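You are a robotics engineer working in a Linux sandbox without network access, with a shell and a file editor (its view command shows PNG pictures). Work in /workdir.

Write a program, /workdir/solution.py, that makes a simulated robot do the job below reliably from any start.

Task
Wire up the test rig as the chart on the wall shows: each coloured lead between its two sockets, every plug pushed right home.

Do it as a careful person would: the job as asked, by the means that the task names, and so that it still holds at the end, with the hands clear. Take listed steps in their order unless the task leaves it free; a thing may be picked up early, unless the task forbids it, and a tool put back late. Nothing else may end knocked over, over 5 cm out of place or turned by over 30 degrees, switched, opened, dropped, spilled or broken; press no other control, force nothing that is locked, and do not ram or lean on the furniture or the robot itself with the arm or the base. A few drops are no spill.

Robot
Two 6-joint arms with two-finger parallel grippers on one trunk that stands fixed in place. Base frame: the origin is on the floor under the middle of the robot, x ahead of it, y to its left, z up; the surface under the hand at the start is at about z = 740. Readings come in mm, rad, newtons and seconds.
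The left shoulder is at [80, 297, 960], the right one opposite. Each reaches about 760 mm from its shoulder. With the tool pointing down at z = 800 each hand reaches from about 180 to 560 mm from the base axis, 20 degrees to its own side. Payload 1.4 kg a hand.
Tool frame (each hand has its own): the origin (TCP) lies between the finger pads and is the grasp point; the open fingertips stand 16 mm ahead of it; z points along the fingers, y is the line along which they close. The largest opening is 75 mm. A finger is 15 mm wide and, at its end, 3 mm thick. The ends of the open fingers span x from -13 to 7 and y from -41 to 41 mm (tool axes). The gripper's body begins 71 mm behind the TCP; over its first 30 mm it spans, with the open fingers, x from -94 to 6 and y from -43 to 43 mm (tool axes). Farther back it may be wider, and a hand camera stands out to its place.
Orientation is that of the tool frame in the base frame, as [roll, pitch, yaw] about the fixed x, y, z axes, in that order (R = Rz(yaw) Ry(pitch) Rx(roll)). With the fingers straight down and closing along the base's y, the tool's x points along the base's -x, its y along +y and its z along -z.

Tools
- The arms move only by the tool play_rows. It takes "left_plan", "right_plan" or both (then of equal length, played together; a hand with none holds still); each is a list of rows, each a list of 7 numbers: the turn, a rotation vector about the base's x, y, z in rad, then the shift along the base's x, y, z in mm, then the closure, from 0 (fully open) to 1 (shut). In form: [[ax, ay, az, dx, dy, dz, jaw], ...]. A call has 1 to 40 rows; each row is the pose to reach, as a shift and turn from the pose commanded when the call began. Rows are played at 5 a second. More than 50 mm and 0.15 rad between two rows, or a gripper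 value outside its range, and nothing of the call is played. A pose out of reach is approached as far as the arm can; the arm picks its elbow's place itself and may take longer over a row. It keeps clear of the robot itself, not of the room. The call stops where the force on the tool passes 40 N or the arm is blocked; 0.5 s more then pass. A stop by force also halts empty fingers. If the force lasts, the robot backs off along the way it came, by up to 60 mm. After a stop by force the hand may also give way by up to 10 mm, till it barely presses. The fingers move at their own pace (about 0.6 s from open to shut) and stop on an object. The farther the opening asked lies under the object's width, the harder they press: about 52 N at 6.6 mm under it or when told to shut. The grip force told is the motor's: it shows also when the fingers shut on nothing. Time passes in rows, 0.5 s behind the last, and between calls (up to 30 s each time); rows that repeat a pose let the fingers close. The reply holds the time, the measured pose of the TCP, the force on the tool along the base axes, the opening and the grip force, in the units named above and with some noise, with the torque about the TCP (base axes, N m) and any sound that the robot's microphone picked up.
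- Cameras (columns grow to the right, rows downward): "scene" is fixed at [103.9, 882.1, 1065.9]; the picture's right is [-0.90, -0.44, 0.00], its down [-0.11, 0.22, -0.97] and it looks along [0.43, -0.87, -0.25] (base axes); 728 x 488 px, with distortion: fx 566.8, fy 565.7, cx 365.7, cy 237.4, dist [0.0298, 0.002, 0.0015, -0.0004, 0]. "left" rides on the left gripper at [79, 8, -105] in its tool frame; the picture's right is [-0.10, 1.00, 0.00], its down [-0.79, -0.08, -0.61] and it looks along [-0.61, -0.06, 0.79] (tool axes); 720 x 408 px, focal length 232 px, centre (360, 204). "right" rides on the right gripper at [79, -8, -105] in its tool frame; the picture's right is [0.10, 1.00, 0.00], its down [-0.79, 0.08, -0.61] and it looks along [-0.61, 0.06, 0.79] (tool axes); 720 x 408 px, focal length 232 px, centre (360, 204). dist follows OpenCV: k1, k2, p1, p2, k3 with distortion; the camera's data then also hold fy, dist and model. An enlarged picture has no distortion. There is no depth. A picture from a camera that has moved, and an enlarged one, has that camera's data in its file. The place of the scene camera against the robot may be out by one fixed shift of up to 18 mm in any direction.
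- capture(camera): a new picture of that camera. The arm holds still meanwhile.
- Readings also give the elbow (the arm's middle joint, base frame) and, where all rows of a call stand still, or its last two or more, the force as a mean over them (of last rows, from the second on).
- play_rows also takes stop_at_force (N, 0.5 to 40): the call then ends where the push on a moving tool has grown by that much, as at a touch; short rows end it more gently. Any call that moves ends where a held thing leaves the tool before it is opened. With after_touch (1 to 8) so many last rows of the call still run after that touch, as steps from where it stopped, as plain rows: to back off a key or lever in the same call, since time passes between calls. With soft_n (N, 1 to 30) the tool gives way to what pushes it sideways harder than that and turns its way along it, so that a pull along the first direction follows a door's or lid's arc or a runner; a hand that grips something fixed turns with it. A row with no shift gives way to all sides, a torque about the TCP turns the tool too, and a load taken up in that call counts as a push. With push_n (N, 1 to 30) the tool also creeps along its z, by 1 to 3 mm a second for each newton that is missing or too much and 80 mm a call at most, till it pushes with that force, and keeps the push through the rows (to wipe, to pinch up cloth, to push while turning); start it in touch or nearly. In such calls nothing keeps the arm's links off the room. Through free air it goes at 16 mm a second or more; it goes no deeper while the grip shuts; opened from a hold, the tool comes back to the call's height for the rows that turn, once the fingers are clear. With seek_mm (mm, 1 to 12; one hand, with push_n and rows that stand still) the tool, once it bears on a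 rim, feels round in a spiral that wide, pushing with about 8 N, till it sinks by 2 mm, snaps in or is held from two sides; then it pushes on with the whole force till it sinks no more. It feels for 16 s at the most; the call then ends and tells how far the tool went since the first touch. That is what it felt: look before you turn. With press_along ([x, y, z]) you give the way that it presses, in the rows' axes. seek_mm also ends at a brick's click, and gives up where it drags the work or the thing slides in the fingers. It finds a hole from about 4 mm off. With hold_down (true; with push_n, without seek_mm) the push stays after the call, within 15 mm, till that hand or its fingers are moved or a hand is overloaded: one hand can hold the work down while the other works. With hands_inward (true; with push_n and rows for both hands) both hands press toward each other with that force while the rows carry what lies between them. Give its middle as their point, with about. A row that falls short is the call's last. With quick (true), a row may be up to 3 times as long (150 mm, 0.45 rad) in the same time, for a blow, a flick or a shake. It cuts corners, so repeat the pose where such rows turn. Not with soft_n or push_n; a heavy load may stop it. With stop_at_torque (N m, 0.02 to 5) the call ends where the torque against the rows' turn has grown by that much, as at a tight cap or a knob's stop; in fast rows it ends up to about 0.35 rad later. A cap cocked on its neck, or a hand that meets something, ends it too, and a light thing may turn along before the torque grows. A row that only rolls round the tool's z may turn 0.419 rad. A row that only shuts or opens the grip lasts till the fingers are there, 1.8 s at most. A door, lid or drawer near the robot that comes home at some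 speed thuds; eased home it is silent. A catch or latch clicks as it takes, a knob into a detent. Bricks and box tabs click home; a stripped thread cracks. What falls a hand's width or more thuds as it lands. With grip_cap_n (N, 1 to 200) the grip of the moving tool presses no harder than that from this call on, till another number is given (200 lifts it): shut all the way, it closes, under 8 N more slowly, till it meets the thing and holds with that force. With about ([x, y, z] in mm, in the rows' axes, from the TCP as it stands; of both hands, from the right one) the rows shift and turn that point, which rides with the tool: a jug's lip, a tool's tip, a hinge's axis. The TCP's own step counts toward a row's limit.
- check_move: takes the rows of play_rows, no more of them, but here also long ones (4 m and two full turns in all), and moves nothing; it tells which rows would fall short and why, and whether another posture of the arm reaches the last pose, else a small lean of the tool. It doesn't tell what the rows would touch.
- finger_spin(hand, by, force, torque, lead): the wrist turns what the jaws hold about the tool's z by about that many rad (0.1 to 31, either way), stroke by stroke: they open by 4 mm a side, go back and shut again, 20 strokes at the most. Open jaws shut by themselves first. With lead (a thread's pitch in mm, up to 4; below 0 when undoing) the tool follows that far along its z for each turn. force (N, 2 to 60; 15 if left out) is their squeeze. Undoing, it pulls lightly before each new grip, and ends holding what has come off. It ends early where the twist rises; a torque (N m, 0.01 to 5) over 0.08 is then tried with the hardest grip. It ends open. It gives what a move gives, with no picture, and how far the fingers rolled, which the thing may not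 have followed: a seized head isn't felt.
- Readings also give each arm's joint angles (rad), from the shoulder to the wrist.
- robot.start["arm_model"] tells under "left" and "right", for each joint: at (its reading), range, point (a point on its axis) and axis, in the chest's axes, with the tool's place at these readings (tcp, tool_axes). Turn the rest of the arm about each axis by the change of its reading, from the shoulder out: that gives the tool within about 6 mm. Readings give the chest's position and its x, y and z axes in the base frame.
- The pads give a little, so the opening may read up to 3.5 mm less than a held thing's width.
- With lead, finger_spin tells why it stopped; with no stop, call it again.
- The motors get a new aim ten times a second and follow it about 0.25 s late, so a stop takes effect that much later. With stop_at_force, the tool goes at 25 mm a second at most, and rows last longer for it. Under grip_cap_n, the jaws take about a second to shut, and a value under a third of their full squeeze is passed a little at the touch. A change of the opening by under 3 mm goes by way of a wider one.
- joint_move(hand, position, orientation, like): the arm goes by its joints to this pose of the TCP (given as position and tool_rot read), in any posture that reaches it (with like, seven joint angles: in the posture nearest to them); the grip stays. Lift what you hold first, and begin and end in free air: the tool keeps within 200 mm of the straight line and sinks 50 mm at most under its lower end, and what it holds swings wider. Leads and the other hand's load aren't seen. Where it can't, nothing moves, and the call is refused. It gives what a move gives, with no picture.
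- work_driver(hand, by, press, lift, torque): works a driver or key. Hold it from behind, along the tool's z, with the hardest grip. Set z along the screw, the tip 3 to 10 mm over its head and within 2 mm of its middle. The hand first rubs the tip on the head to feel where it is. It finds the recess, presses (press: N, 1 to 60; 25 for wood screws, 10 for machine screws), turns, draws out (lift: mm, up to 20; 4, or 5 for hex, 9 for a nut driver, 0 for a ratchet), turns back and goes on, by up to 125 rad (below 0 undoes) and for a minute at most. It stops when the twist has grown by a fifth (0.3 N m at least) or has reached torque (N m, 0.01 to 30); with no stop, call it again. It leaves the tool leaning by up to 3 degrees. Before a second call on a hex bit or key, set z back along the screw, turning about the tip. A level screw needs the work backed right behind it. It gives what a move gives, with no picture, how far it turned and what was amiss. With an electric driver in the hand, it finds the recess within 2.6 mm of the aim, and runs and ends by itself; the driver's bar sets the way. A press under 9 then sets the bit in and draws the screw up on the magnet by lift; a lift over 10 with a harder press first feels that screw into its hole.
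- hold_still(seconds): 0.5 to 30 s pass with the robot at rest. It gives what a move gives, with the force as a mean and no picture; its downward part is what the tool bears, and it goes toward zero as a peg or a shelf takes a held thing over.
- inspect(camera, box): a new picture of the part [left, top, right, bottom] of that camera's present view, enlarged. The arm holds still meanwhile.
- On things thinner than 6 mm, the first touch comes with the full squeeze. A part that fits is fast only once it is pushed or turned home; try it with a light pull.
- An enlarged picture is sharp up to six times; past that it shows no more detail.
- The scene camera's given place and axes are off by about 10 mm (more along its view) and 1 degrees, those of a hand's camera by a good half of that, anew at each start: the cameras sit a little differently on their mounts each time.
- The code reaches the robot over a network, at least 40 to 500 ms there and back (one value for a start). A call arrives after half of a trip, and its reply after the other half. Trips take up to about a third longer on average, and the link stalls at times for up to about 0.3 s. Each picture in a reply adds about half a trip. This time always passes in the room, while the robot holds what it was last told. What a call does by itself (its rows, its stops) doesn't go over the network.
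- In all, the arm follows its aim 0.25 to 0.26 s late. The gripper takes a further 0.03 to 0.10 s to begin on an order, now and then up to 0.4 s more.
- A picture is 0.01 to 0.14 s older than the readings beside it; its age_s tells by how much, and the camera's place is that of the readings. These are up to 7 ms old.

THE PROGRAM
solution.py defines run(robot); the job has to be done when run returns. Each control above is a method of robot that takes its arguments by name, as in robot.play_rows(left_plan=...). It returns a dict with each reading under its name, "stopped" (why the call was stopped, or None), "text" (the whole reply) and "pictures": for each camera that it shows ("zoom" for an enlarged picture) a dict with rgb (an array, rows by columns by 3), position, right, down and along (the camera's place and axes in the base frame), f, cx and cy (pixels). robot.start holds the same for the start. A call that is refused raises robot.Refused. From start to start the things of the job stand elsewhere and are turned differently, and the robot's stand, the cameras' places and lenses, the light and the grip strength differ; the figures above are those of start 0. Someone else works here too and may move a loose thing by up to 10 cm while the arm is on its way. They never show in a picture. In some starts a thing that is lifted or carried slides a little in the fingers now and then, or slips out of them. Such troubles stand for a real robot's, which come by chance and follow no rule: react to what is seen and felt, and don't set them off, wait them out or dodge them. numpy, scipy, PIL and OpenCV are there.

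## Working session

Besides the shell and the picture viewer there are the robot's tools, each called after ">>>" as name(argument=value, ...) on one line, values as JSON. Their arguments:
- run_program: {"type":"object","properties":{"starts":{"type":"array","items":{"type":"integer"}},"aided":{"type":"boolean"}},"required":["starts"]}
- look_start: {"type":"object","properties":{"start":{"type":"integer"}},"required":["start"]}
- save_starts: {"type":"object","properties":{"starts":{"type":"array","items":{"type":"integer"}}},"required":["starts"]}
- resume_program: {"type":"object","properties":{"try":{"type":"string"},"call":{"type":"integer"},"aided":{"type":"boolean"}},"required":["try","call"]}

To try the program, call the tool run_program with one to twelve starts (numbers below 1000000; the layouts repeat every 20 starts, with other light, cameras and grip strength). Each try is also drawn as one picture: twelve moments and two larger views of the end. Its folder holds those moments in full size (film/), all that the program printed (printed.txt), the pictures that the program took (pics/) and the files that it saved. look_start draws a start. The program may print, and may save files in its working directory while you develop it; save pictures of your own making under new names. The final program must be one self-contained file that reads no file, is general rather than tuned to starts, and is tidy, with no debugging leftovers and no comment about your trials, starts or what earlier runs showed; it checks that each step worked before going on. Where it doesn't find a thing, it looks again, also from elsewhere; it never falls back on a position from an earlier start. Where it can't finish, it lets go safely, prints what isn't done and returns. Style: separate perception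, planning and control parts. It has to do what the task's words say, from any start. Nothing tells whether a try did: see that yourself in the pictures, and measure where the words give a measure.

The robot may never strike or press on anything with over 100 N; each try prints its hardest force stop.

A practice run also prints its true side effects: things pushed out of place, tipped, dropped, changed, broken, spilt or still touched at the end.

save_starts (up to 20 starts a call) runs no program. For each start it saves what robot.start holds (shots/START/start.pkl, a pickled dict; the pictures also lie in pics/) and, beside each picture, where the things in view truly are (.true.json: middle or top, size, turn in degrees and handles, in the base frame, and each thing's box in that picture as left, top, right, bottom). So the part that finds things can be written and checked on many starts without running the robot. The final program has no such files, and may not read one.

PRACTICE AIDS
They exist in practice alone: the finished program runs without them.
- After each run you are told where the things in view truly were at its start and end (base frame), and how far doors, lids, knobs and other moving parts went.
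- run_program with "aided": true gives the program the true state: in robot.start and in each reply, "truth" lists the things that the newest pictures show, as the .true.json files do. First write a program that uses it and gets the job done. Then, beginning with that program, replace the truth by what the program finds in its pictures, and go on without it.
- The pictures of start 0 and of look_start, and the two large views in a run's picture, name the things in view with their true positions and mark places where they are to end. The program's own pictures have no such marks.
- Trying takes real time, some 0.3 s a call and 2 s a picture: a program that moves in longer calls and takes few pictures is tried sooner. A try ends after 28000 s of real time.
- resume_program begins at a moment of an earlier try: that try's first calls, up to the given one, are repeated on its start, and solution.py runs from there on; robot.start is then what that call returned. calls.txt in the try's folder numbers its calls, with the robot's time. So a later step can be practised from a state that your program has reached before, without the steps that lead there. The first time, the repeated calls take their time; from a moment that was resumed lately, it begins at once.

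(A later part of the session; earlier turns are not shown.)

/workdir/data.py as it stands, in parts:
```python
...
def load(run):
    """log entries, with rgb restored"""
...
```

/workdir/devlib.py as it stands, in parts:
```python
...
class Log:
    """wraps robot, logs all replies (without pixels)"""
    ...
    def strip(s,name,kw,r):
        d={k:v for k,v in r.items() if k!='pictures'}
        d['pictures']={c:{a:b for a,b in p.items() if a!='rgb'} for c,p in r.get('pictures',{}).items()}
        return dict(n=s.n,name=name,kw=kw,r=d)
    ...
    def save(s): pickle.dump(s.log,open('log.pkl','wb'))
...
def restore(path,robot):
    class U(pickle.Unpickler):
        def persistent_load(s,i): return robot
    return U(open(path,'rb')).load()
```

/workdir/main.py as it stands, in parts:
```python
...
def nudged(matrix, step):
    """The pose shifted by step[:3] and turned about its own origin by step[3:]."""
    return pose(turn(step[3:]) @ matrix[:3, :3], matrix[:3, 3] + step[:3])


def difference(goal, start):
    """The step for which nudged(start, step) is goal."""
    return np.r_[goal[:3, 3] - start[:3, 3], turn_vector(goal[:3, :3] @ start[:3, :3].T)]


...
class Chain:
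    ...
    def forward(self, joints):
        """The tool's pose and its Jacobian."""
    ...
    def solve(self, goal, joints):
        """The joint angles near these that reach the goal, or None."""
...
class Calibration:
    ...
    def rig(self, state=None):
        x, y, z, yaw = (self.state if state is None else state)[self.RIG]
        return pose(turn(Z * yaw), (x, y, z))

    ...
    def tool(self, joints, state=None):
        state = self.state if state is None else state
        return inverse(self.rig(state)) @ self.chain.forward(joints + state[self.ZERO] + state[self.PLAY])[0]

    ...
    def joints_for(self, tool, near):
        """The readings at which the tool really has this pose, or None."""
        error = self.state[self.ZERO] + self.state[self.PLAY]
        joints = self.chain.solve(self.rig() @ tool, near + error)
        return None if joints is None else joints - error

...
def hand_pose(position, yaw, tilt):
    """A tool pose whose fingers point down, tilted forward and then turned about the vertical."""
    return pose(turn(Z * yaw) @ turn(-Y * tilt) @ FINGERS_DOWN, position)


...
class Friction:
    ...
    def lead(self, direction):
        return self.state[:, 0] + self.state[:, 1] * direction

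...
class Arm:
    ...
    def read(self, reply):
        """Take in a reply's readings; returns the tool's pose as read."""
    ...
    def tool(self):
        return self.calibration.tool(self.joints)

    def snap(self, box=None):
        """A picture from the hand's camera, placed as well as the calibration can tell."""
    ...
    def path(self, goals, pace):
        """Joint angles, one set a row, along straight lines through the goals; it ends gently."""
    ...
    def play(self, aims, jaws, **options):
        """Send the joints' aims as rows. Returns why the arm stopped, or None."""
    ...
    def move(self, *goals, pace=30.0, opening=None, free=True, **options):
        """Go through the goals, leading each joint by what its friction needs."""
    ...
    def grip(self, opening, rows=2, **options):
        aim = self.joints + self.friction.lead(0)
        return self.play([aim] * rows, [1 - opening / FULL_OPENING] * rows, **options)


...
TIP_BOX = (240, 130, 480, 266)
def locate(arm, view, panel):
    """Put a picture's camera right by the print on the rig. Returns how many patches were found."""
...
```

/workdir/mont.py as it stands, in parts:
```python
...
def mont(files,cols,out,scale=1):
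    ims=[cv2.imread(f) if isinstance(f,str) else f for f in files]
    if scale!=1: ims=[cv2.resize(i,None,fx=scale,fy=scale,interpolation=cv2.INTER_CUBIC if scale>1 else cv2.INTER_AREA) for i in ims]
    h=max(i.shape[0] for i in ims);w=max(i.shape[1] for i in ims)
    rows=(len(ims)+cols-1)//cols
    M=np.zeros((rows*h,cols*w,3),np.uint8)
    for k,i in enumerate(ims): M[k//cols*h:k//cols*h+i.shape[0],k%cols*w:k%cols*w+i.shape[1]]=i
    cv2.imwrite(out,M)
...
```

View /workdir/v/m.png

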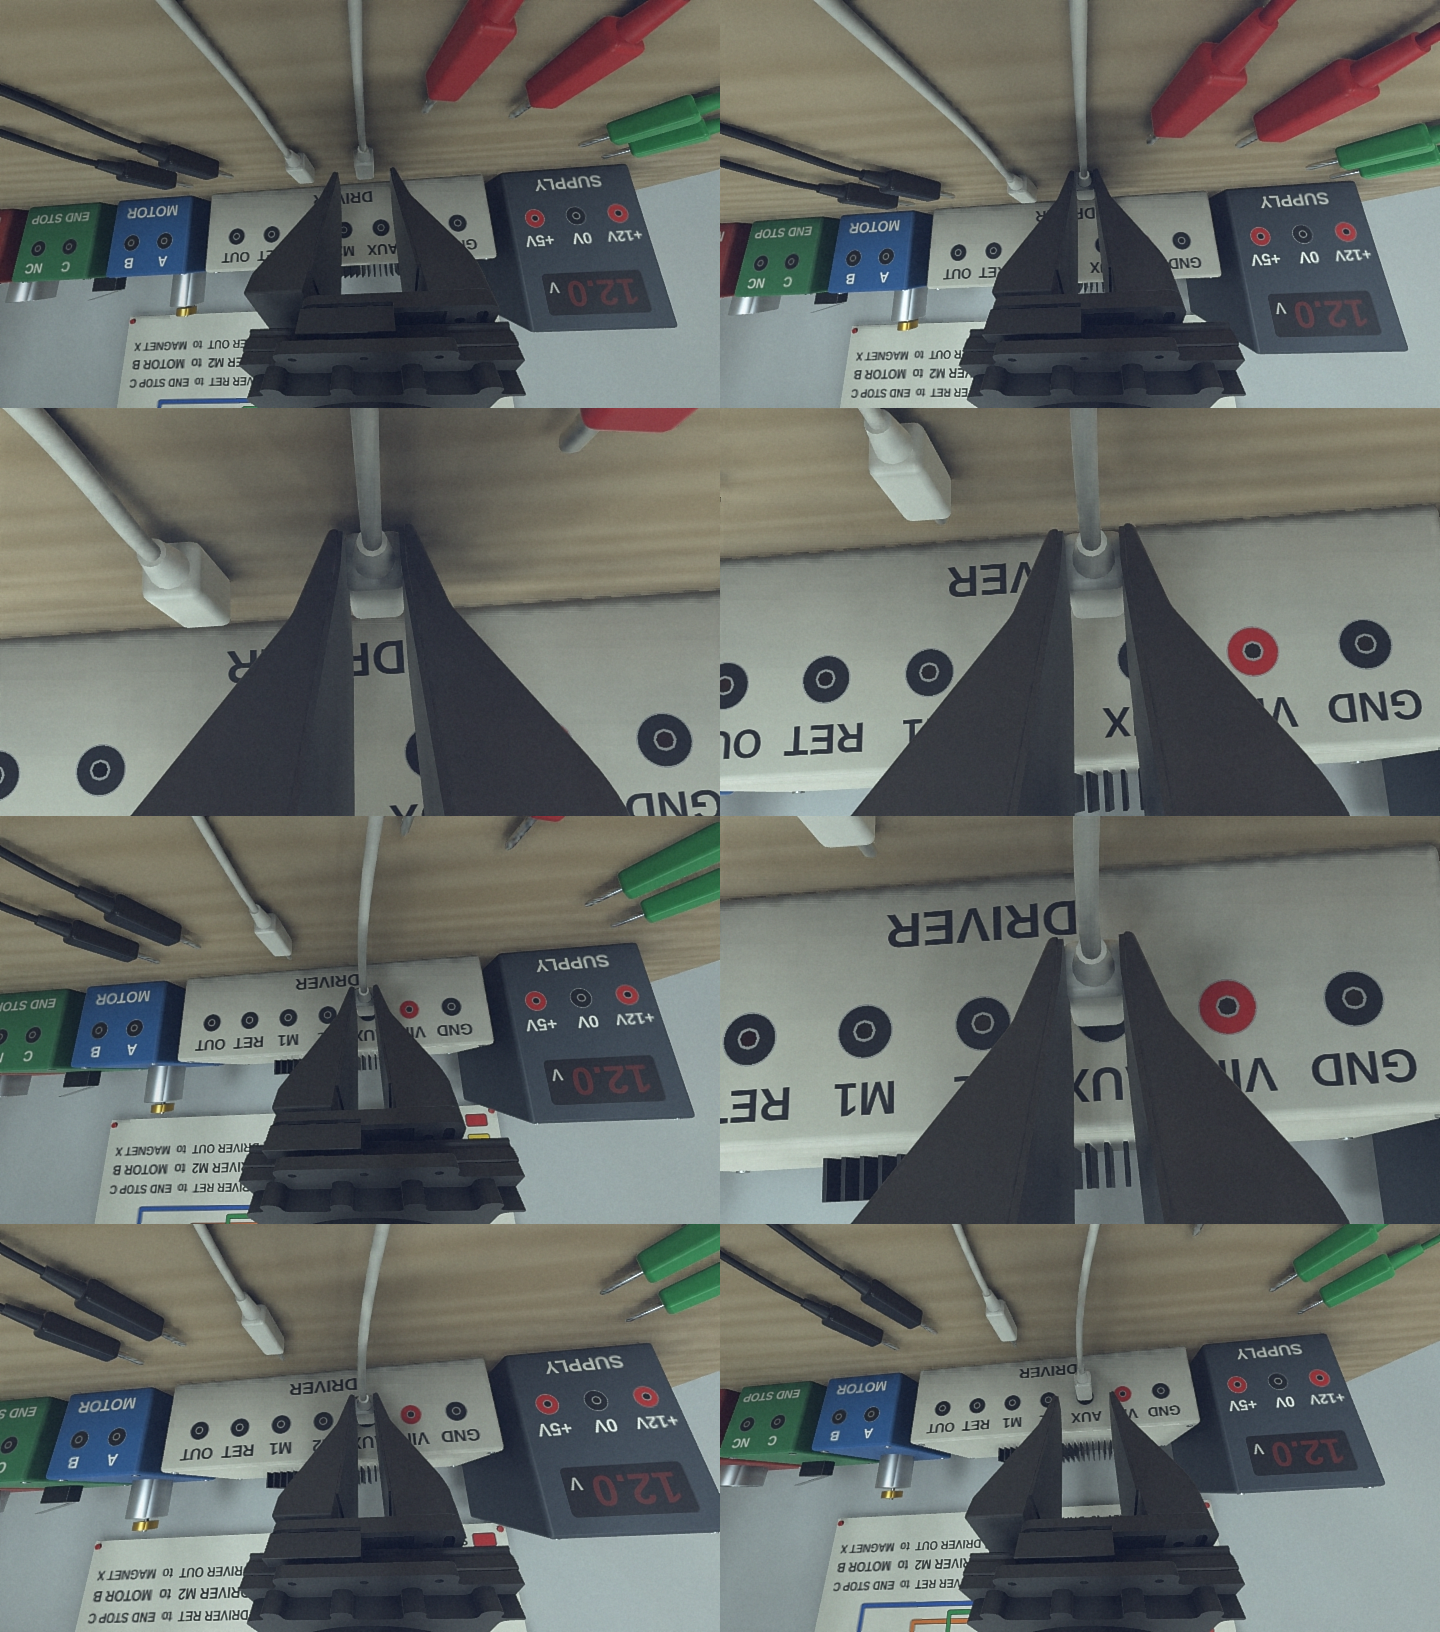

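View /workdir/runs/006_start0/film.png

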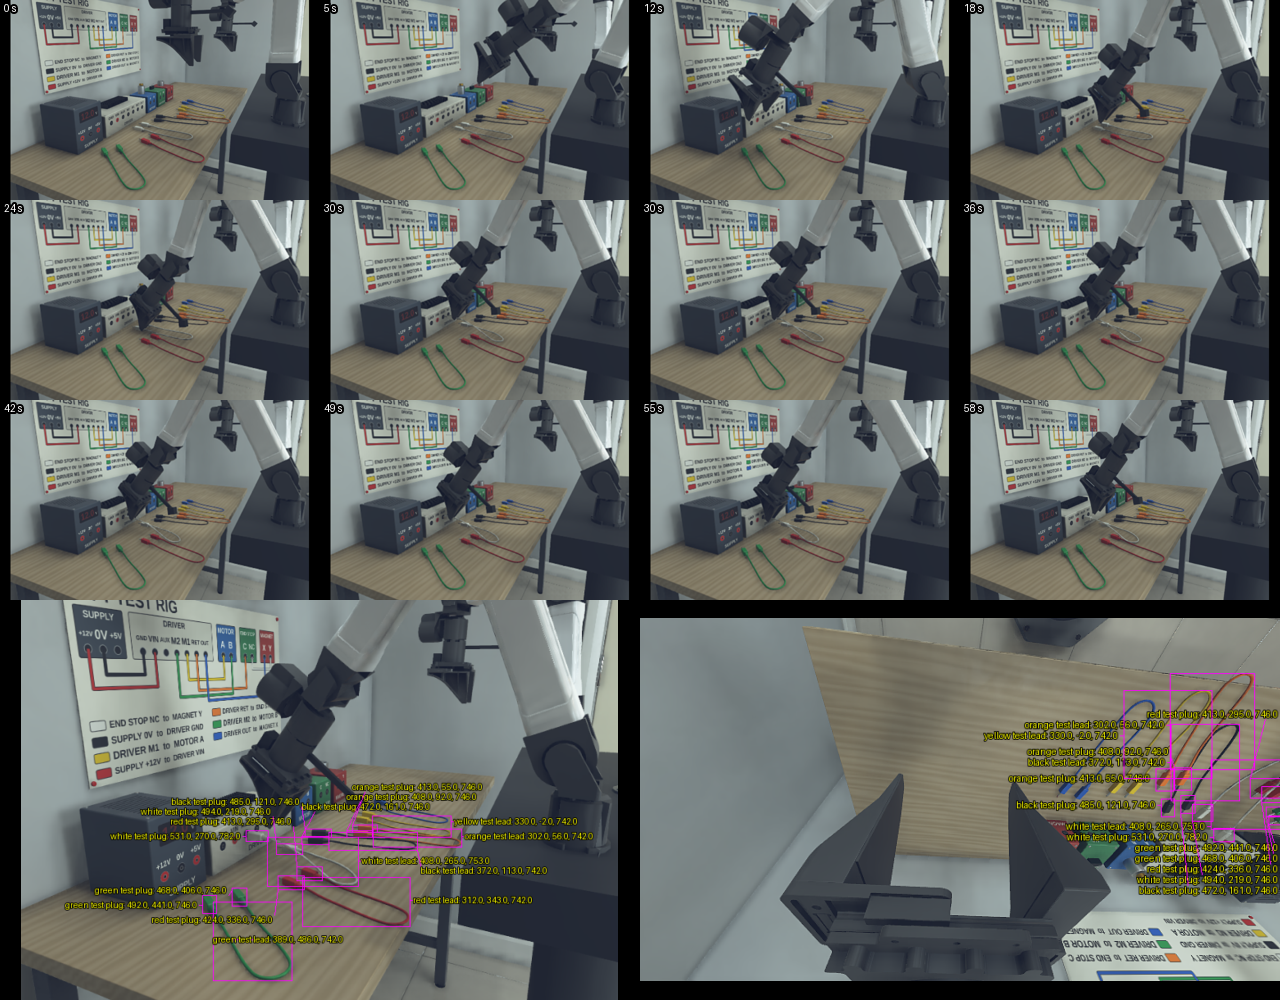

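```bash
cd /workdir; cat > exp.py <<'E'
import sys; sys.path.insert(0,'/workdir')
from devlib import Log,keep,restore
from main import *
np.set_printoptions(precision=2,suppress=True,linewidth=200)
T=np.radians(40)
class E:
    def __init__(s,robot,ck,colour='white'):
        s.robot=Log(robot);s.L,s.panel=restore(ck,s.robot)[:2];s.colour=colour
    def rep(s,t):
        L=s.L;tr=[(x['centre'],x.get('yaw'),x.get('tilt')) for x in s.robot.last.get('truth',[]) if s.colour in x['name'] and 'plug' in x['name'] and x['centre'][2]>755]
        print(t,s.robot.n,L.tool[:3,3],np.degrees(difference(L.tool,hand_pose((0,0,0),0,T))[3:]),'F',L.force,'w',L.opening,tr)
    def look(s,t):
        v=s.L.snap();n=locate(s.L,v,s.panel);s.rep(t+' vis%d'%n);return v
    def raw(s,rows,**kw):
        L=s.L;r=s.robot.play_rows(**{L.side+'_plan':[[*map(float,x),L.jaw] for x in rows]},**kw)
        L.read(r);print('  >',r['time_s'],r['stopped'],'|',r['text'].split('time_s')[0].strip(),'|',[l for l in r['text'].split('\n') if not l.startswith(('left','right','chest','time'))][1:]);return r
E
cat > solution.py <<'E'
import sys; sys.path.insert(0,'/workdir')
from exp import *
def run(robot):
    e=E(robot,'/workdir/runs/006_start0/front.ck');L=e.L
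    try:
        e.look('start')
        L.move(hand_pose((-50,32,52),0,T));e.look('near')
        fwd=L.calibration.rig()[:3,0].tolist()
        e.raw([[0]*6]*10,push_n=25,seek_mm=4,press_along=fwd);e.look('seek');L.snap(TIP_BOX)
        e.raw([[0]*6]*10,push_n=30,press_along=fwd);e.look('push');L.snap(TIP_BOX)
        e.raw([[0]*6]*3);e.look('still')
        L.jaw=0.6;e.raw([[0]*6]*3);e.look('open');L.snap(TIP_BOX)
        e.raw([[0,0,0,-15,0,15],[0,0,0,-30,0,30]]);e.look('back');L.snap(TIP_BOX)
    finally: e.robot.save()
E
```

```text
(no output)
```

>>> resume_program(try="006_start0", call=27, aided=true)

```text
start 0: the program ran to its end; ended at 64 s after 17 calls; force stops 1, the hardest at 40 N; side effects: none; picture: runs/007_start0/film.png
truly, at the start (base frame, mm): green test lead middle [389.0, 486.0, 742.0]; green test plug middle [492.0, 441.0, 746.0], turned -125.0 degrees; green test plug middle [468.0, 406.0, 746.0], turned -125.0 degrees; red test lead middle [312.0, 343.0, 742.0]; red test plug middle [424.0, 336.0, 746.0], turned -104.0 degrees; red test plug middle [413.0, 295.0, 746.0], turned -104.0 degrees; white test lead middle [384.0, 242.0, 742.0]; white test plug middle [495.0, 261.0, 746.0], turned -91.0 degrees; white test plug middle [494.0, 219.0, 746.0], turned -91.0 degrees; black test lead middle [372.0, 113.0, 742.0]; black test plug middle [472.0, 161.0, 746.0], turned -72.0 degrees; black test plug middle [485.0, 121.0, 746.0], turned -72.0 degrees; orange test lead middle [302.0, 56.0, 742.0]; orange test plug middle [408.0, 92.0, 746.0], turned -77.0 degrees; orange test plug middle [413.0, 55.0, 746.0], turned -82.0 degrees; yellow test lead middle [330.0, -2.0, 742.0]
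truly, at the end (base frame, mm): green test lead middle [389.0, 486.0, 742.0]; green test plug middle [492.0, 441.0, 746.0], turned -125.0 degrees; green test plug middle [468.0, 406.0, 746.0], turned -125.0 degrees; red test lead middle [312.0, 343.0, 742.0]; red test plug middle [424.0, 336.0, 746.0], turned -104.0 degrees; red test plug middle [413.0, 295.0, 746.0], turned -104.0 degrees; white test lead middle [408.0, 267.0, 753.0]; white test plug middle [531.0, 270.0, 781.0], turned -90.0 degrees; white test plug middle [494.0, 219.0, 746.0], turned -93.0 degrees; black test lead middle [372.0, 113.0, 742.0]; black test plug middle [472.0, 161.0, 746.0], turned -72.0 degrees; black test plug middle [485.0, 121.0, 746.0], turned -72.0 degrees; orange test lead middle [302.0, 56.0, 742.0]; orange test plug middle [408.0, 92.0, 746.0], turned -77.0 degrees; orange test plug middle [413.0, 55.0, 746.0], turned -82.0 degrees; yellow test lead middle [330.0, -2.0, 742.0]
start vis21 1 [-54.07  31.86  52.63] [-0.09 -0.19  0.1 ] F [-0.4 -0.8  1.7] w 10.8 [([518.0, 270.0, 783.0], -91.0, 89)]
near vis21 3 [-49.89  32.12  53.45] [ 0.06  0.11 -0.29] F [-3.6 -0.9  0.3] w 10.8 [([522.0, 270.0, 784.0], -91.0, 89)]
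  > 53.4 None |  | []
seek vis18 5 [-38.25  29.41  59.71] [ 5.05 12.1   1.63] F [-15.5   5.1   6.7] w 10.8 [([531.0, 269.0, 786.0], -89.0, 79)]
  > 57.0 None |  | []
push vis18 8 [-35.49  29.02  60.44] [ 6.77 23.98  1.41] F [-24.2   4.4  14.2] w 10.8 [([531.0, 269.0, 785.0], -89.0, 81)]
  > 59.4 None |  | []
still vis18 11 [-35.29  29.1   60.22] [ 6.81 24.26  1.43] F [-25.2   4.   13.7] w 10.8 [([531.0, 269.0, 785.0], -89.0, 82)]
  > 60.8 stopped in row 1 (left hand): the force on the tool passed its limit at 40 N (the readings are from after the stop); the commanded pose is now the measured one |  | ['stopped in row 1 (left hand): the force on the tool passed its limit at 40 N (the readings are from after the stop); the commanded pose is now the measured one']
open vis0 13 [-26.09  28.88  60.12] [ 6.24 22.47  1.24] F [-0.6  0.9  0.6] w 22.2 [([531.0, 270.0, 781.0], -90.0, 92)]
  > 62.8 None |  | []
back vis19 16 [-45.35  28.77  82.86] [ 6.05 21.22  1.01] F [ 2.8 -0.8  0.6] w 30.3 [([531.0, 270.0, 781.0], -90.0, 92)]
```

```bash
cd /workdir; cat > show.py <<'E'
import sys,data,mont,pickle,glob,os
run='runs/'+sys.argv[1];cols=int(sys.argv[2]);sc=float(sys.argv[3])
log=pickle.load(open(run+'/log.pkl','rb'))
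files=sorted(glob.glob(run+'/pics/*.png'),key=lambda f:int(os.path.basename(f).split('_')[0]))
ns=[e['n'] for e in log[1:] for c in e['r']['pictures']]
f=dict(zip(ns,files[len(files)-len(ns):]))
mont.mont([f[int(n)] for n in sys.argv[4:]],cols,'v/m.png',sc)
E
python3 show.py 007_start0 2 1 5 6 8 9 16 17; python3 -c "
import pickle;l=pickle.load(open('runs/007_start0/log.pkl','rb'));print(l[4]['r']['text']);print(l[4]['r'].keys())"
```

```text
time_s: 53.4
left_position: [513.7, 264.1, 799.8]
left_tool_rot: [2.981, 0.47, 3.049]
left_contact_force: [-15.5, 5.1, 6.7]
left_mean force: [-11.3, 0.95, 5.65]
left_ft_torque: [0.01, -0.3, 0.04]
left_grip_width: 10.8
left_gripper_force: 51.9
left_joint angles: [0.141, 0.639, 0.0, 1.759, 0.281, 1.752, 0.044]
left_elbow: [235.1, 275.1, 1172.0]
right_position: [304.9, -385.3, 987.6]
right_tool_rot: [-3.14, -0.019, 3.126]
right_contact_force: [0.8, 0.4, 0.3]
right_mean force: [0.02, 0.03, 0.03]
right_ft_torque: [-0.04, 0.01, 0.03]
right_grip_width: 75.0
right_gripper_force: 0.0
right_joint angles: [-0.286, 0.127, 0.0, 1.663, 1.37, 1.578, -0.269]
right_elbow: [111.0, -314.9, 1221.9]
left joints allow a turn about the tool's z of: [2.094, -1.92]
the left tool went since the first touch: [3.7, -3.2, 6.5]
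chest position: [-0.4, 0.0, 959.9]
chest axes: [[1.0, 0.0, 0.0004], [0.0, 1.0, 0.0], [-0.0004, 0.0, 1.0]]
dict_keys(['stopped', 'text', 'time_s', 'left_position', 'left_tool_rot', 'left_contact_force', 'left_mean force', 'left_ft_torque', 'left_grip_width', 'left_gripper_force', 'left_joint angles', 'left_elbow', 'right_position', 'right_tool_rot', 'right_contact_force', 'right_mean force', 'right_ft_torque', 'right_grip_width', 'right_gripper_force', 'right_joint angles', 'right_elbow', "left joints allow a turn about the tool's z of", 'the left tool went since the first touch', 'chest position', 'chest axes', 'truth', 'pictures'])
```

View /workdir/v/m.png

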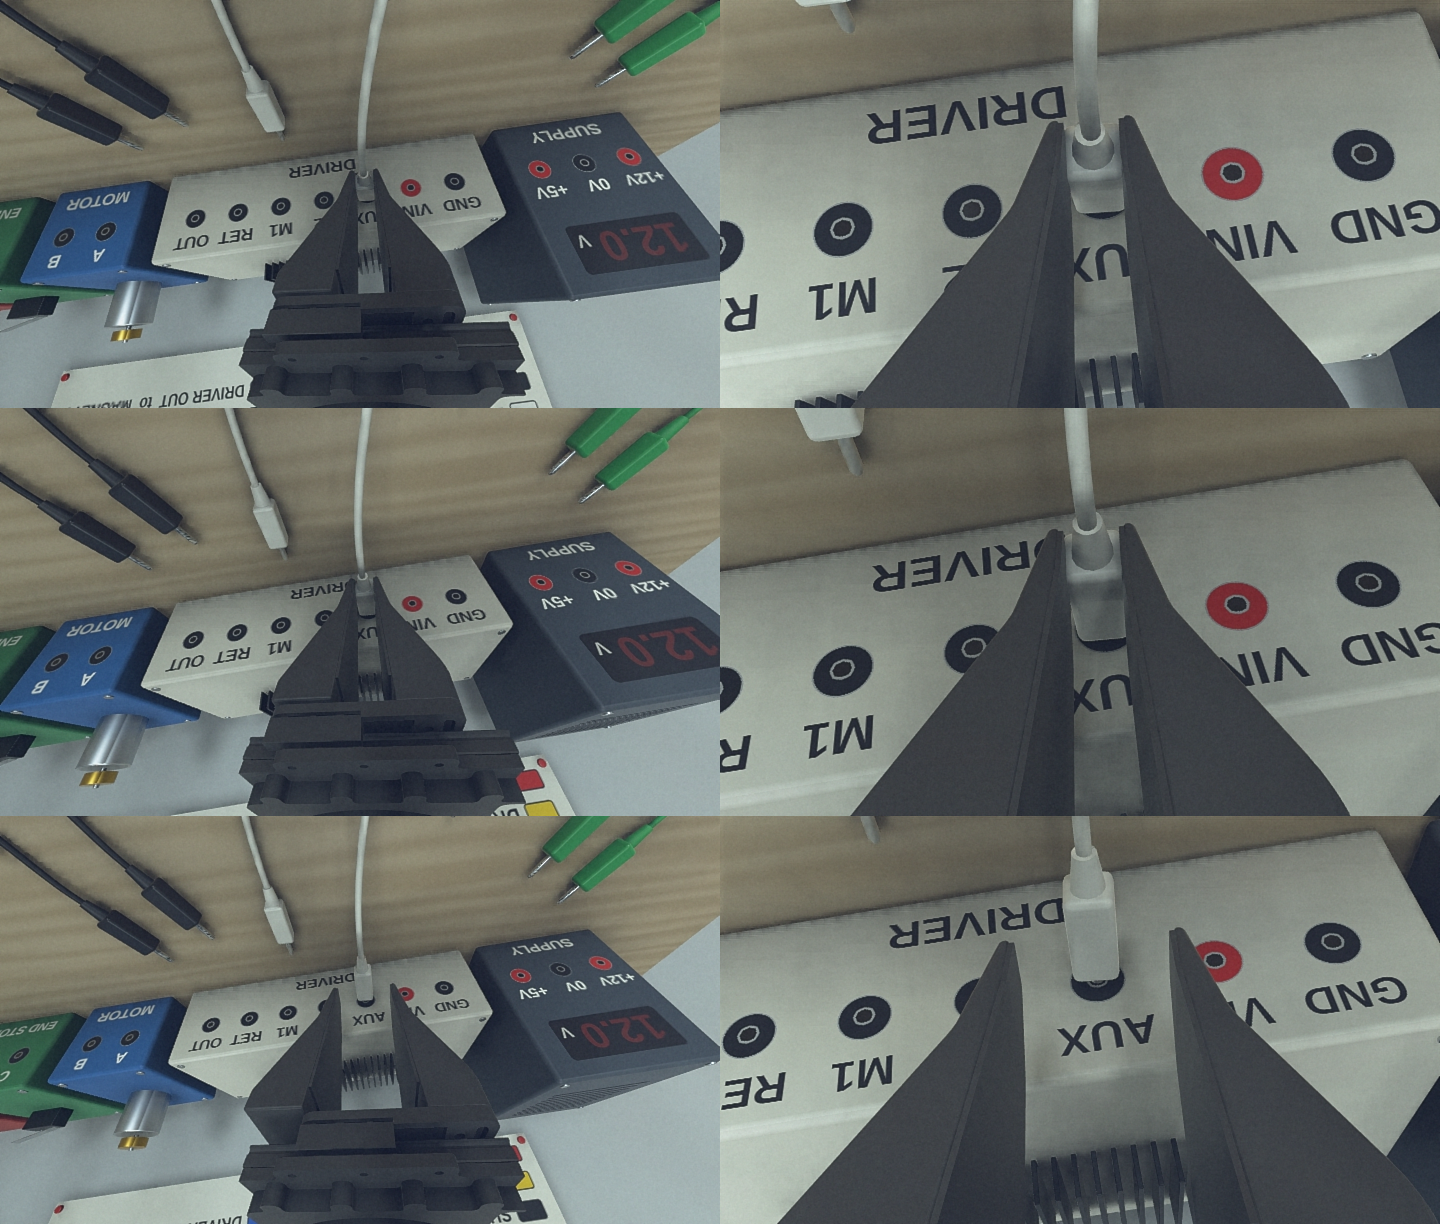

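```bash
cd /workdir; cat > solution.py <<'E'
import sys; sys.path.insert(0,'/workdir')
from exp import *
def run(robot):
    e=E(robot,'/workdir/runs/006_start0/front.ck');L=e.L
    try:
        e.look('start')
        L.move(hand_pose((-50,32,51.6),0,T));e.look('near')
        L.move(hand_pose((-42,32,51.6),0,T),free=False);e.look('in')
        K=np.array([80,80,80,10,10,10.])*1000
        for F in (4,8,12,16,20,24,28,32,16,0):
            goal=hand_pose((L.tool[0,3],32,51.6),0,T)
            q=L.calibration.joints_for(goal,L.joints);J=L.chain.forward(q)[1]
            f=L.calibration.rig()[:3,0]*F;w=np.r_[f,np.cross([0,0,-11.6],f)]
            d=np.sign(np.linalg.solve(J,np.r_[f,0,0,0]))
            aim=q+L.friction.lead(d*(F>0))+J.T@w/K
            s=L.play([aim]*3,[1]*3);e.look('F%d %s'%(F,s));print('    defl',np.degrees(L.aim()-L.joints),np.degrees(J.T@w/K),'err',np.degrees(L.joints-q))
        L.grip(30,3);e.look('open');L.move(nudged(L.tool,np.r_[-10,0,40,0,0,0]));e.look('back');L.snap(TIP_BOX)
    finally: e.robot.save()
E
```

```text
(no output)
```

>>> resume_program(try="006_start0", call=27, aided=true)

```text
start 0: the program ran to its end; ended at 67 s after 30 calls; force stops 0; side effects: none; picture: runs/008_start0/film.png
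truly, at the start (base frame, mm): green test lead middle [389.0, 486.0, 742.0]; green test plug middle [492.0, 441.0, 746.0], turned -125.0 degrees; green test plug middle [468.0, 406.0, 746.0], turned -125.0 degrees; red test lead middle [312.0, 343.0, 742.0]; red test plug middle [424.0, 336.0, 746.0], turned -104.0 degrees; red test plug middle [413.0, 295.0, 746.0], turned -104.0 degrees; white test lead middle [384.0, 242.0, 742.0]; white test plug middle [495.0, 261.0, 746.0], turned -91.0 degrees; white test plug middle [494.0, 219.0, 746.0], turned -91.0 degrees; black test lead middle [372.0, 113.0, 742.0]; black test plug middle [472.0, 161.0, 746.0], turned -72.0 degrees; black test plug middle [485.0, 121.0, 746.0], turned -72.0 degrees; orange test lead middle [302.0, 56.0, 742.0]; orange test plug middle [408.0, 92.0, 746.0], turned -77.0 degrees; orange test plug middle [413.0, 55.0, 746.0], turned -82.0 degrees; yellow test lead middle [330.0, -2.0, 742.0]
truly, at the end (base frame, mm): green test lead middle [389.0, 486.0, 742.0]; green test plug middle [492.0, 441.0, 746.0], turned -125.0 degrees; green test plug middle [468.0, 406.0, 746.0], turned -125.0 degrees; red test lead middle [312.0, 343.0, 742.0]; red test plug middle [424.0, 336.0, 746.0], turned -104.0 degrees; red test plug middle [413.0, 295.0, 746.0], turned -104.0 degrees; white test lead middle [411.0, 267.0, 754.0]; white test plug middle [536.0, 270.0, 782.0], turned -91.0 degrees; white test plug middle [494.0, 219.0, 746.0], turned -91.0 degrees; black test lead middle [372.0, 113.0, 742.0]; black test plug middle [472.0, 161.0, 746.0], turned -72.0 degrees; black test plug middle [485.0, 121.0, 746.0], turned -72.0 degrees; orange test lead middle [302.0, 56.0, 742.0]; orange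 test plug middle [408.0, 92.0, 746.0], turned -77.0 degrees; orange test plug middle [413.0, 55.0, 746.0], turned -82.0 degrees; yellow test lead middle [330.0, -2.0, 742.0]
 0.37   0.02] err [ 0.    0.14 -0.14  0.39 -0.01 -0.06]
F16 stopped in row 6 (left hand): the arm was blocked; the commanded pose is now the measured one vis21 13 [-40.45  32.59  51.67] [ 0.34 -0.16  0.12] F [-3.3 -0.7  2.5] w 10.8 [([532.0, 270.0, 782.0], -91.0, 89)]
    defl [-0.06  0.21  0.09 -0.5  -0.07  0.02] [ -0.35  -2.05  -4.62 -20.62   0.76  -0.06] err [-0.03  0.15 -0.23 -0.09  0.17 -0.23]
F20 stopped in row 6 (left hand): the arm was blocked; the commanded pose is now the measured one vis19 15 [-36.11  32.66  51.14] [-0.16 -0.78 -0.09] F [-1.1 -0.5  1.7] w 10.8 [([536.0, 270.0, 782.0], -91.0, 90)]
    defl [-0.04  0.17  0.11 -0.39 -0.03  0.02] [ -0.48  -2.56  -5.76 -25.76   1.1   -0.13] err [-0.17  0.52 -0.21 -1.11 -0.15 -0.09]
F24 stopped in row 7 (left hand): the arm was blocked; the commanded pose is now the measured one vis19 17 [-36.08  32.61  51.24] [-0.18 -0.71 -0.12] F [-2.2 -0.7  2.4] w 10.8 [([536.0, 270.0, 782.0], -91.0, 90)]
    defl [-0.03  0.15 -0.02 -0.44  0.06  0.03] [ -0.53  -3.07  -6.9  -30.93   1.14  -0.1 ] err [-0.16 -0.14  0.83 -1.43 -0.25 -0.13]
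F28 stopped in row 8 (left hand): the arm was blocked; the commanded pose is now the measured one vis19 19 [-36.11  32.55  51.35] [-0.22 -0.85 -0.15] F [-0.9 -0.9 -1.3] w 10.8 [([536.0, 270.0, 782.0], -91.0, 89)]
    defl [-0.02  0.15  0.02 -0.42  0.06  0.01] [ -0.61  -3.58  -8.04 -36.08   1.32  -0.12] err [-0.16 -0.21  1.03 -1.71 -0.3  -0.15]
F32 stopped in row 9 (left hand): the arm was blocked; the commanded pose is now the measured one vis19 21 [-36.19  32.5   51.11] [-0.35 -1.71 -0.18] F [ 3.4 -1.9 -6.4] w 10.8 [([536.0, 270.0, 782.0], -91.0, 90)]
    defl [-0.04  0.08  0.06 -0.51  0.03  0.03] [ -0.7   -4.09  -9.19 -41.23   1.49  -0.13] err [-0.18 -0.4   2.04 -3.42 -0.36 -0.16]
F16 None vis19 23 [-35.74  32.43  51.75] [-0.04 -0.46  0.34] F [-21.9   0.6   0.4] w 10.8 [([536.0, 270.0, 782.0], -91.0, 89)]
    defl [0. 0. 0. 0. 0. 0.] [ -0.35  -2.04  -4.6  -20.6    0.74  -0.06] err [-0.31 -0.11  0.47 -1.89 -0.19 -0.42]
F0 None vis19 25 [-36.83  32.2   51.95] [ 0.08 -0.13  0.5 ] F [-7.2 -0.4  3.4] w 10.8 [([536.0, 270.0, 782.0], -91.0, 89)]
    defl [-0.08 -0.16 -0.73 -0.16  0.08 -0.53] [0. 0. 0. 0. 0. 0.] err [ 0.12 -0.1   0.56  0.07 -0.03  0.38]
open vis18 27 [-32.71  32.12  53.91] [ 0.11 -0.84  0.13] F [-0.8  0.3 -0.2] w 29.7 [([536.0, 270.0, 782.0], -91.0, 89)]
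back vis23 29 [-35.68  34.46  96.83] [ 0.52 -2.05  0.45] F [ 0.7 -0.2 -2.4] w 29.7 [([536.0, 270.0, 782.0], -91.0, 89)]
```

```bash
cd /workdir; head -12 runs/008_start0/printed.txt; python3 show.py 008_start0 2 1 13 15 27 30
```

```text
start vis21 1 [-54.1   31.82  52.61] [-0.09 -0.21  0.1 ] F [-0.4 -0.8  1.7] w 10.8 [([518.0, 270.0, 783.0], -91.0, 89)]
near vis21 3 [-50.49  31.9   52.44] [ 0.01  0.2  -0.15] F [-4.3  0.1  0.8] w 10.8 [([521.0, 270.0, 783.0], -91.0, 89)]
in vis20 5 [-46.    32.68  52.43] [ 0.25  1.06 -0.01] F [-5.3 -0.9  2.4] w 10.8 [([526.0, 271.0, 783.0], -91.0, 88)]
F4 None vis20 7 [-45.72  32.8   52.5 ] [ 0.24  0.96 -0.05] F [-5.1  0.2 -0.2] w 10.8 [([526.0, 271.0, 783.0], -91.0, 88)]
    defl [0. 0. 0. 0. 0. 0.] [-0.07 -0.51 -1.16 -5.17  0.12  0.01] err [-0.05  0.1  -1.23  1.94 -0.03 -0.31]
F8 None vis20 9 [-42.62  32.8   51.86] [ 0.24  0.19 -0.05] F [-5.9 -0.4 -2.5] w 10.8 [([529.0, 270.0, 783.0], -91.0, 89)]
    defl [0. 0. 0. 0. 0. 0.] [ -0.13  -1.02  -2.32 -10.32   0.25   0.02] err [-0.15  0.45 -1.18  0.71  0.04 -0.37]
F12 stopped in row 3 (left hand): the arm was blocked; the commanded pose is now the measured one vis20 11 [-42.    32.41  51.78] [0.18 0.12 0.13] F [-0.9 -0.4 -0.2] w 10.8 [([530.0, 270.0, 782.0], -91.0, 89)]
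    defl [-0.03  0.21  0.07 -0.36  0.01  0.03] [ -0.2   -1.53  -3.46 -15.45   0.37   0.02] err [ 0.    0.14 -0.14  0.39 -0.01 -0.06]
F16 stopped in row 6 (left hand): the arm was blocked; the commanded pose is now the measured one vis21 13 [-40.45  32.59  51.67] [ 0.34 -0.16  0.12] F [-3.3 -0.7  2.5] w 10.8 [([532.0, 270.0, 782.0], -91.0, 89)]
    defl [-0.06  0.21  0.09 -0.5  -0.07  0.02] [ -0.35  -2.05  -4.62 -20.62   0.76  -0.06] err [-0.03  0.15 -0.23 -0.09  0.17 -0.23]
F20 stopped in row 6 (left hand): the arm was blocked; the commanded pose is now the measured one vis19 15 [-36.11  32.66  51.14] [-0.16 -0.78 -0.09] F [-1.1 -0.5  1.7] w 10.8 [([536.0, 270.0, 782.0], -91.0, 90)]
```

View /workdir/v/m.png

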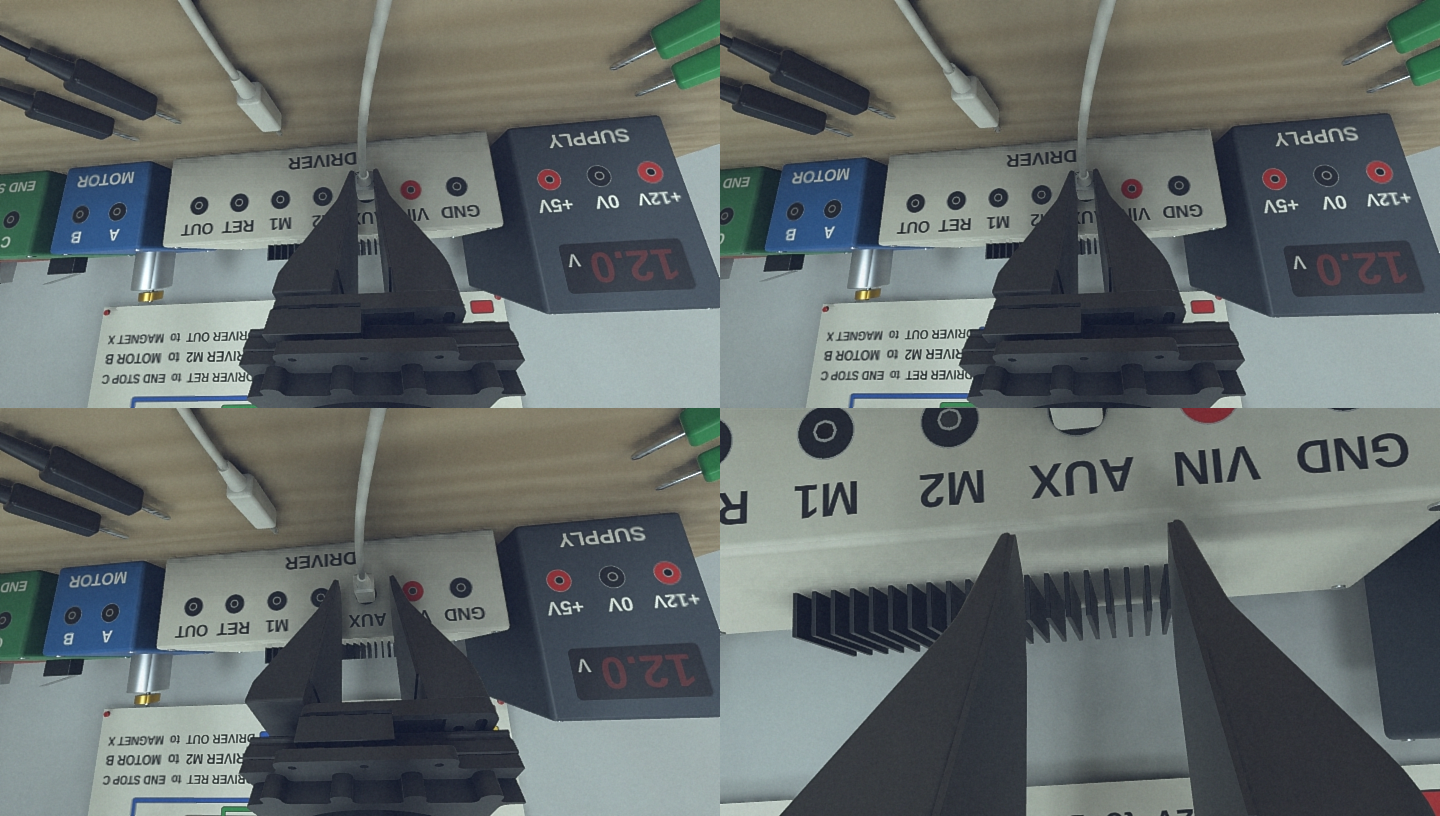

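```bash
cd /workdir; python3 - <<'E'
import pickle,numpy as np
np.set_printoptions(precision=3,suppress=True,linewidth=200)
l=pickle.load(open('runs/008_start0/log.pkl','rb'))
for e in l[1:]:
    r=e['r']
    if e['name']=='play_rows': print(e['n'],r['time_s'],len(e['kw']['left_plan']),np.array(e['kw']['left_plan'][-1]),r['left_position'],r['left_tool_rot'],r['left_contact_force'],r['left_ft_torque'],r['chest position'],r['stopped'] and r['stopped'][:18])
    else:
        p=list(r['pictures'].values())[0];print('      ',np.array(p['position']),p.get('age_s'))
E
```

```text
       [366.8 278.4 824.1] 0.024
2 34.7 3 [ 0.    -0.001 -0.002 11.888 -0.784  6.466  1.   ] [500.1, 270.3, 791.1] [3.066, 0.672, 3.08] [-4.3, 0.1, 0.8] [0.01, -0.03, 0.04] [-0.1, 0.0, 959.9] None
       [370.9 279.2 825. ] 0.041
4 36.8 4 [ 0.003 -0.004  0.033  8.39   2.764  0.347  1.   ] [504.4, 271.7, 791.0] [3.059, 0.658, 3.077] [-5.3, -0.9, 2.4] [0.0, -0.13, -0.07] [-0.2, 0.0, 959.9] None
       [376.1 279.6 826.8] 0.025
6 38.7 3 [-0.009 -0.119 -0.028 24.305 -3.863 21.345  1.   ] [505.8, 271.6, 791.6] [3.059, 0.661, 3.074] [-5.1, 0.2, -0.2] [0.01, 0.12, 0.03] [-0.1, 0.0, 959.9] None
       [376.9 279.8 827. ] 0.021
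8 40.6 3 [-0.009 -0.121  0.    26.655 -1.825 25.163  1.   ] [509.7, 271.8, 792.0] [3.058, 0.679, 3.072] [-5.9, -0.4, -2.5] [0.0, 0.27, 0.05] [-0.1, 0.0, 959.9] None
       [380.6 280.3 825.1] 0.037
10 42.9 3 [-0.008 -0.122  0.002 27.111 -0.566 28.27   1.   ] [509.4, 271.2, 790.9] [3.061, 0.677, 3.074] [-0.9, -0.4, -0.2] [0.05, -0.04, 0.02] [-0.1, 0.0, 959.9] stopped in row 3 (
       [379.8 279.7 824.1] 0.035
12 45.9 6 [-0.03  -0.463 -0.    99.522 -2.669 99.862  1.   ] [511.3, 271.6, 791.1] [3.06, 0.684, 3.07] [-3.3, -0.7, 2.5] [0.01, -0.14, 0.01] [-0.2, 0.0, 959.9] stopped in row 6 (
       [381.2 280.4 823.5] 0.043
14 48.9 6 [ -0.036  -0.575   0.007 116.606  -1.775 131.487   1.   ] [515.0, 271.6, 790.4] [3.069, 0.694, 3.074] [-1.1, -0.5, 1.7] [0.02, -0.06, 0.02] [-0.1, 0.0, 959.9] stopped in row 6 (
       [385.  280.9 821.3] 0.038
16 52.0 7 [ -0.039  -0.684   0.015 131.07   -2.292 165.757   1.   ] [516.1, 271.6, 791.4] [3.068, 0.696, 3.074] [-2.2, -0.7, 2.4] [0.0, -0.12, 0.02] [-0.1, 0.0, 959.9] stopped in row 7 (
       [385.1 280.9 821.6] 0.017
18 54.9 8 [ -0.047  -0.801   0.02  140.97   -1.748 199.569   1.   ] [515.8, 271.5, 791.4] [3.068, 0.698, 3.073] [-0.9, -0.9, -1.3] [-0.02, 0.03, 0.04] [0.0, 0.0, 959.9] stopped in row 8 (
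       [385.  280.9 821.4] 0.038
20 57.8 9 [ -0.056  -0.918   0.026 148.633  -0.858 235.364   1.   ] [516.0, 271.5, 791.8] [3.07, 0.716, 3.074] [3.4, -1.9, -6.4] [0.0, 0.25, 0.03] [0.2, 0.0, 959.9] stopped in row 9 (
       [384.5 281.  819.2] 0.02
22 60.0 5 [-0.021 -0.426  0.006 97.992 -2.537 99.49   1.   ] [518.7, 272.8, 792.9] [3.063, 0.707, 3.07] [-21.9, 0.6, 0.4] [-0.02, -0.06, 0.05] [-0.4, 0.0, 959.9] None
       [388.8 282.1 822.6] 0.033
24 62.2 5 [  0.031   0.435  -0.013 -92.823   2.987 -93.884   1.   ] [514.9, 271.3, 790.7] [3.068, 0.689, 3.07] [-7.2, -0.4, 3.4] [-0.04, -0.31, 0.07] [-0.3, 0.0, 959.9] None
       [385.5 281.2 822.3] 0.024
26 64.1 3 [-0.004  0.009  0.003 -3.844 -0.973 -2.366  0.6  ] [518.0, 270.8, 792.7] [3.067, 0.702, 3.065] [-0.8, 0.3, -0.2] [0.0, 0.08, -0.02] [-0.1, 0.0, 959.9] None
       [388.1 281.1 822.8] 0.043
28 66.5 6 [-0.001 -0.041  0.008 -1.293 -2.62  56.213  0.6  ] [515.3, 271.5, 836.3] [3.054, 0.724, 3.063] [0.7, -0.2, -2.4] [0.0, -0.01, -0.05] [-0.1, 0.0, 959.9] None
       [384.5 280.8 863.5] 0.031
       [384.6 280.7 863.6] 0.018
```

```bash
cd /workdir; cat >> exp.py <<'E'
    def push(s,goals,forces):
        L=s.L;aims=[];K=np.array([80,80,80,10,10,10.])*1000;q=L.joints;d=np.zeros(6)
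        for g,F in zip(goals,forces):
            q1=L.calibration.joints_for(g,q);J=L.chain.forward(q1)[1]
            f=L.calibration.rig()[:3,0]*F;w=np.r_[f,np.cross([0,0,-11.6],f)]
            d=np.where(np.abs(q1-q)>2e-4,np.sign(q1-q),d);q=q1
            aims.append(q+L.friction.lead(d)+J.T@w/K)
        return L.play(aims,[L.jaw]*len(aims))
E
cat > solution.py <<'E'
import sys; sys.path.insert(0,'/workdir')
from exp import *
def run(robot):
    e=E(robot,'/workdir/runs/006_start0/front.ck');L=e.L
    try:
        e.look('start')
        for dy,dz in ((1,0),(2,0),(3,0),(0,1),(0,2),(0,3),(-2,0),(0,-2),(-3,0),(0,-3)):
            P=lambda x:hand_pose((x,32+dy,51.4+dz),0,T)
            print('== offset',dy,dz)
            L.move(P(-66));v=L.snap();locate(L,v,e.panel)
            L.move(P(-59));v=L.snap();locate(L,v,e.panel)
            L.move(P(-54));e.look('pre')
            s=e.push([P(x) for x in (-52,-50,-48,-46,-45,-44,-44)],[0,0,1,2,4,6,6]);e.look('soft %s'%s)
            x=L.tool[0,3]
            s=e.push([P(x),P(x-2),P(x-5),P(x-8),P(x-12),P(x-16)],[-2,-6,-6,-3,0,0]);e.look('out %s'%s)
    finally: e.robot.save()
E
```

```text
(no output)
```

>>> resume_program(try="006_start0", call=27, aided=true)

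```text
start 0: the program ran to its end; ended at 146 s after 101 calls; force stops 0; side effects: lift white lead a is still touched; picture: runs/009_start0/film.png
truly, at the start (base frame, mm): green test lead middle [389.0, 486.0, 742.0]; green test plug middle [492.0, 441.0, 746.0], turned -125.0 degrees; green test plug middle [468.0, 406.0, 746.0], turned -125.0 degrees; red test lead middle [312.0, 343.0, 742.0]; red test plug middle [424.0, 336.0, 746.0], turned -104.0 degrees; red test plug middle [413.0, 295.0, 746.0], turned -104.0 degrees; white test lead middle [384.0, 242.0, 742.0]; white test plug middle [495.0, 261.0, 746.0], turned -91.0 degrees; white test plug middle [494.0, 219.0, 746.0], turned -91.0 degrees; black test lead middle [372.0, 113.0, 742.0]; black test plug middle [472.0, 161.0, 746.0], turned -72.0 degrees; black test plug middle [485.0, 121.0, 746.0], turned -72.0 degrees; orange test lead middle [302.0, 56.0, 742.0]; orange test plug middle [408.0, 92.0, 746.0], turned -77.0 degrees; orange test plug middle [413.0, 55.0, 746.0], turned -82.0 degrees; yellow test lead middle [330.0, -2.0, 742.0]
truly, at the end (base frame, mm): green test lead middle [389.0, 486.0, 742.0]; green test plug middle [492.0, 441.0, 746.0], turned -125.0 degrees; green test plug middle [468.0, 406.0, 746.0], turned -125.0 degrees; red test lead middle [312.0, 343.0, 742.0]; red test plug middle [424.0, 336.0, 746.0], turned -104.0 degrees; red test plug middle [413.0, 295.0, 746.0], turned -104.0 degrees; white test lead middle [399.0, 264.0, 753.0]; white test plug middle [516.0, 272.0, 781.0], turned -91.0 degrees; white test plug middle [495.0, 219.0, 746.0], turned -99.0 degrees; black test lead middle [372.0, 113.0, 742.0]; black test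 plug middle [472.0, 161.0, 746.0], turned -72.0 degrees; black test plug middle [485.0, 121.0, 746.0], turned -72.0 degrees; orange test lead middle [302.0, 56.0, 742.0]; orange test plug middle [408.0, 92.0, 746.0], turned -77.0 degrees; orange test plug middle [413.0, 55.0, 746.0], turned -82.0 degrees; yellow test lead middle [330.0, -2.0, 742.0]
] [ 0.15 -0.26  0.35] F [-7.4 -0.1 -0.7] w 10.8 [([529.0, 270.0, 783.0], -90.0, 89)]
out None vis23 41 [-59.04  32.8   52.55] [0.2  0.11 0.31] F [ 3.6 -0.3 -2. ] w 10.8 [([513.0, 271.0, 783.0], -91.0, 89)]
== offset 0 2
pre vis22 47 [-54.22  31.8   54.89] [ 0.01 -0.1   0.05] F [-3.3  0.7  1.2] w 10.8 [([518.0, 270.0, 785.0], -91.0, 89)]
soft None vis20 49 [-45.07  32.29  52.48] [0.33 0.28 0.44] F [-7.9 -0.2 -1.2] w 10.8 [([527.0, 270.0, 783.0], -91.0, 88)]
out None vis23 51 [-59.37  32.95  56.27] [0.37 0.04 0.27] F [ 3.  -1.1 -1.5] w 10.8 [([513.0, 271.0, 787.0], -91.0, 88)]
== offset 0 3
pre vis23 57 [-53.14  29.41  56.74] [ 0.08 -0.17 -0.12] F [-3.6 -0.3  0.8] w 10.8 [([519.0, 267.0, 787.0], -91.0, 89)]
soft None vis22 59 [-49.2   30.65  54.97] [-0.05  0.91 -0.27] F [-12.1  -0.7   2. ] w 10.8 [([523.0, 268.0, 785.0], -91.0, 88)]
out None vis24 61 [-64.28  32.26  57.53] [ 0.03  0.03 -0.11] F [ 3.3 -0.5 -1.5] w 10.8 [([508.0, 270.0, 788.0], -91.0, 89)]
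== offset -2 0
pre vis22 67 [-51.91  30.44  54.08] [ 0.02 -0.29  0.18] F [-2.5  0.3  0.8] w 10.8 [([520.0, 268.0, 785.0], -91.0, 89)]
soft None vis22 69 [-49.22  29.53  52.86] [ 0.14  0.93 -0.02] F [-11.5   0.6   3.3] w 10.8 [([523.0, 267.0, 783.0], -91.0, 88)]
out None vis23 71 [-63.76  30.94  54.03] [0.24 0.06 0.11] F [ 3.7 -0.4 -1.6] w 10.8 [([508.0, 269.0, 785.0], -91.0, 89)]
== offset 0 -2
pre vis22 77 [-53.64  29.53  51.05] [ 0.12 -0.06 -0.43] F [-3.7 -0.3 -0.6] w 10.8 [([518.0, 267.0, 782.0], -91.0, 89)]
soft None vis21 79 [-49.09  30.07  50.11] [-0.22  1.13 -0.43] F [-13.4   0.4   3.5] w 10.8 [([523.0, 268.0, 780.0], -91.0, 88)]
out None vis23 81 [-63.92  33.94  51.21] [ 0.46 -0.05  0.2 ] F [ 3.5  0.8 -2. ] w 10.8 [([508.0, 272.0, 782.0], -91.0, 89)]
== offset -3 0
pre vis23 87 [-54.57  27.43  53.44] [-0.15  0.23 -0.31] F [-3.2  0.6  0.3] w 10.8 [([517.0, 265.0, 784.0], -91.0, 89)]
soft None vis22 89 [-49.45  27.15  51.91] [-0.08  1.01 -0.25] F [-10.5   0.1   1.9] w 10.8 [([522.0, 265.0, 782.0], -91.0, 88)]
out None vis23 91 [-64.35  29.96  52.9 ] [0.14 0.01 0.1 ] F [ 3.4 -0.1 -1.9] w 10.8 [([508.0, 268.0, 784.0], -91.0, 89)]
== offset 0 -3
pre vis22 97 [-54.46  31.07  48.71] [0.04 0.11 0.09] F [-4.  -0.2  0.7] w 10.8 [([517.0, 269.0, 779.0], -91.0, 89)]
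soft None vis21 99 [-42.42  32.69  51.63] [-0.1  -0.27 -0.15] F [-8.7 -0.2  0.4] w 10.8 [([530.0, 271.0, 782.0], -91.0, 89)]
out None vis23 101 [-56.64  33.36  50.03] [-0.11 -0.09  0.17] F [ 3.7  0.7 -1.1] w 10.8 [([516.0, 272.0, 781.0], -91.0, 89)]
```

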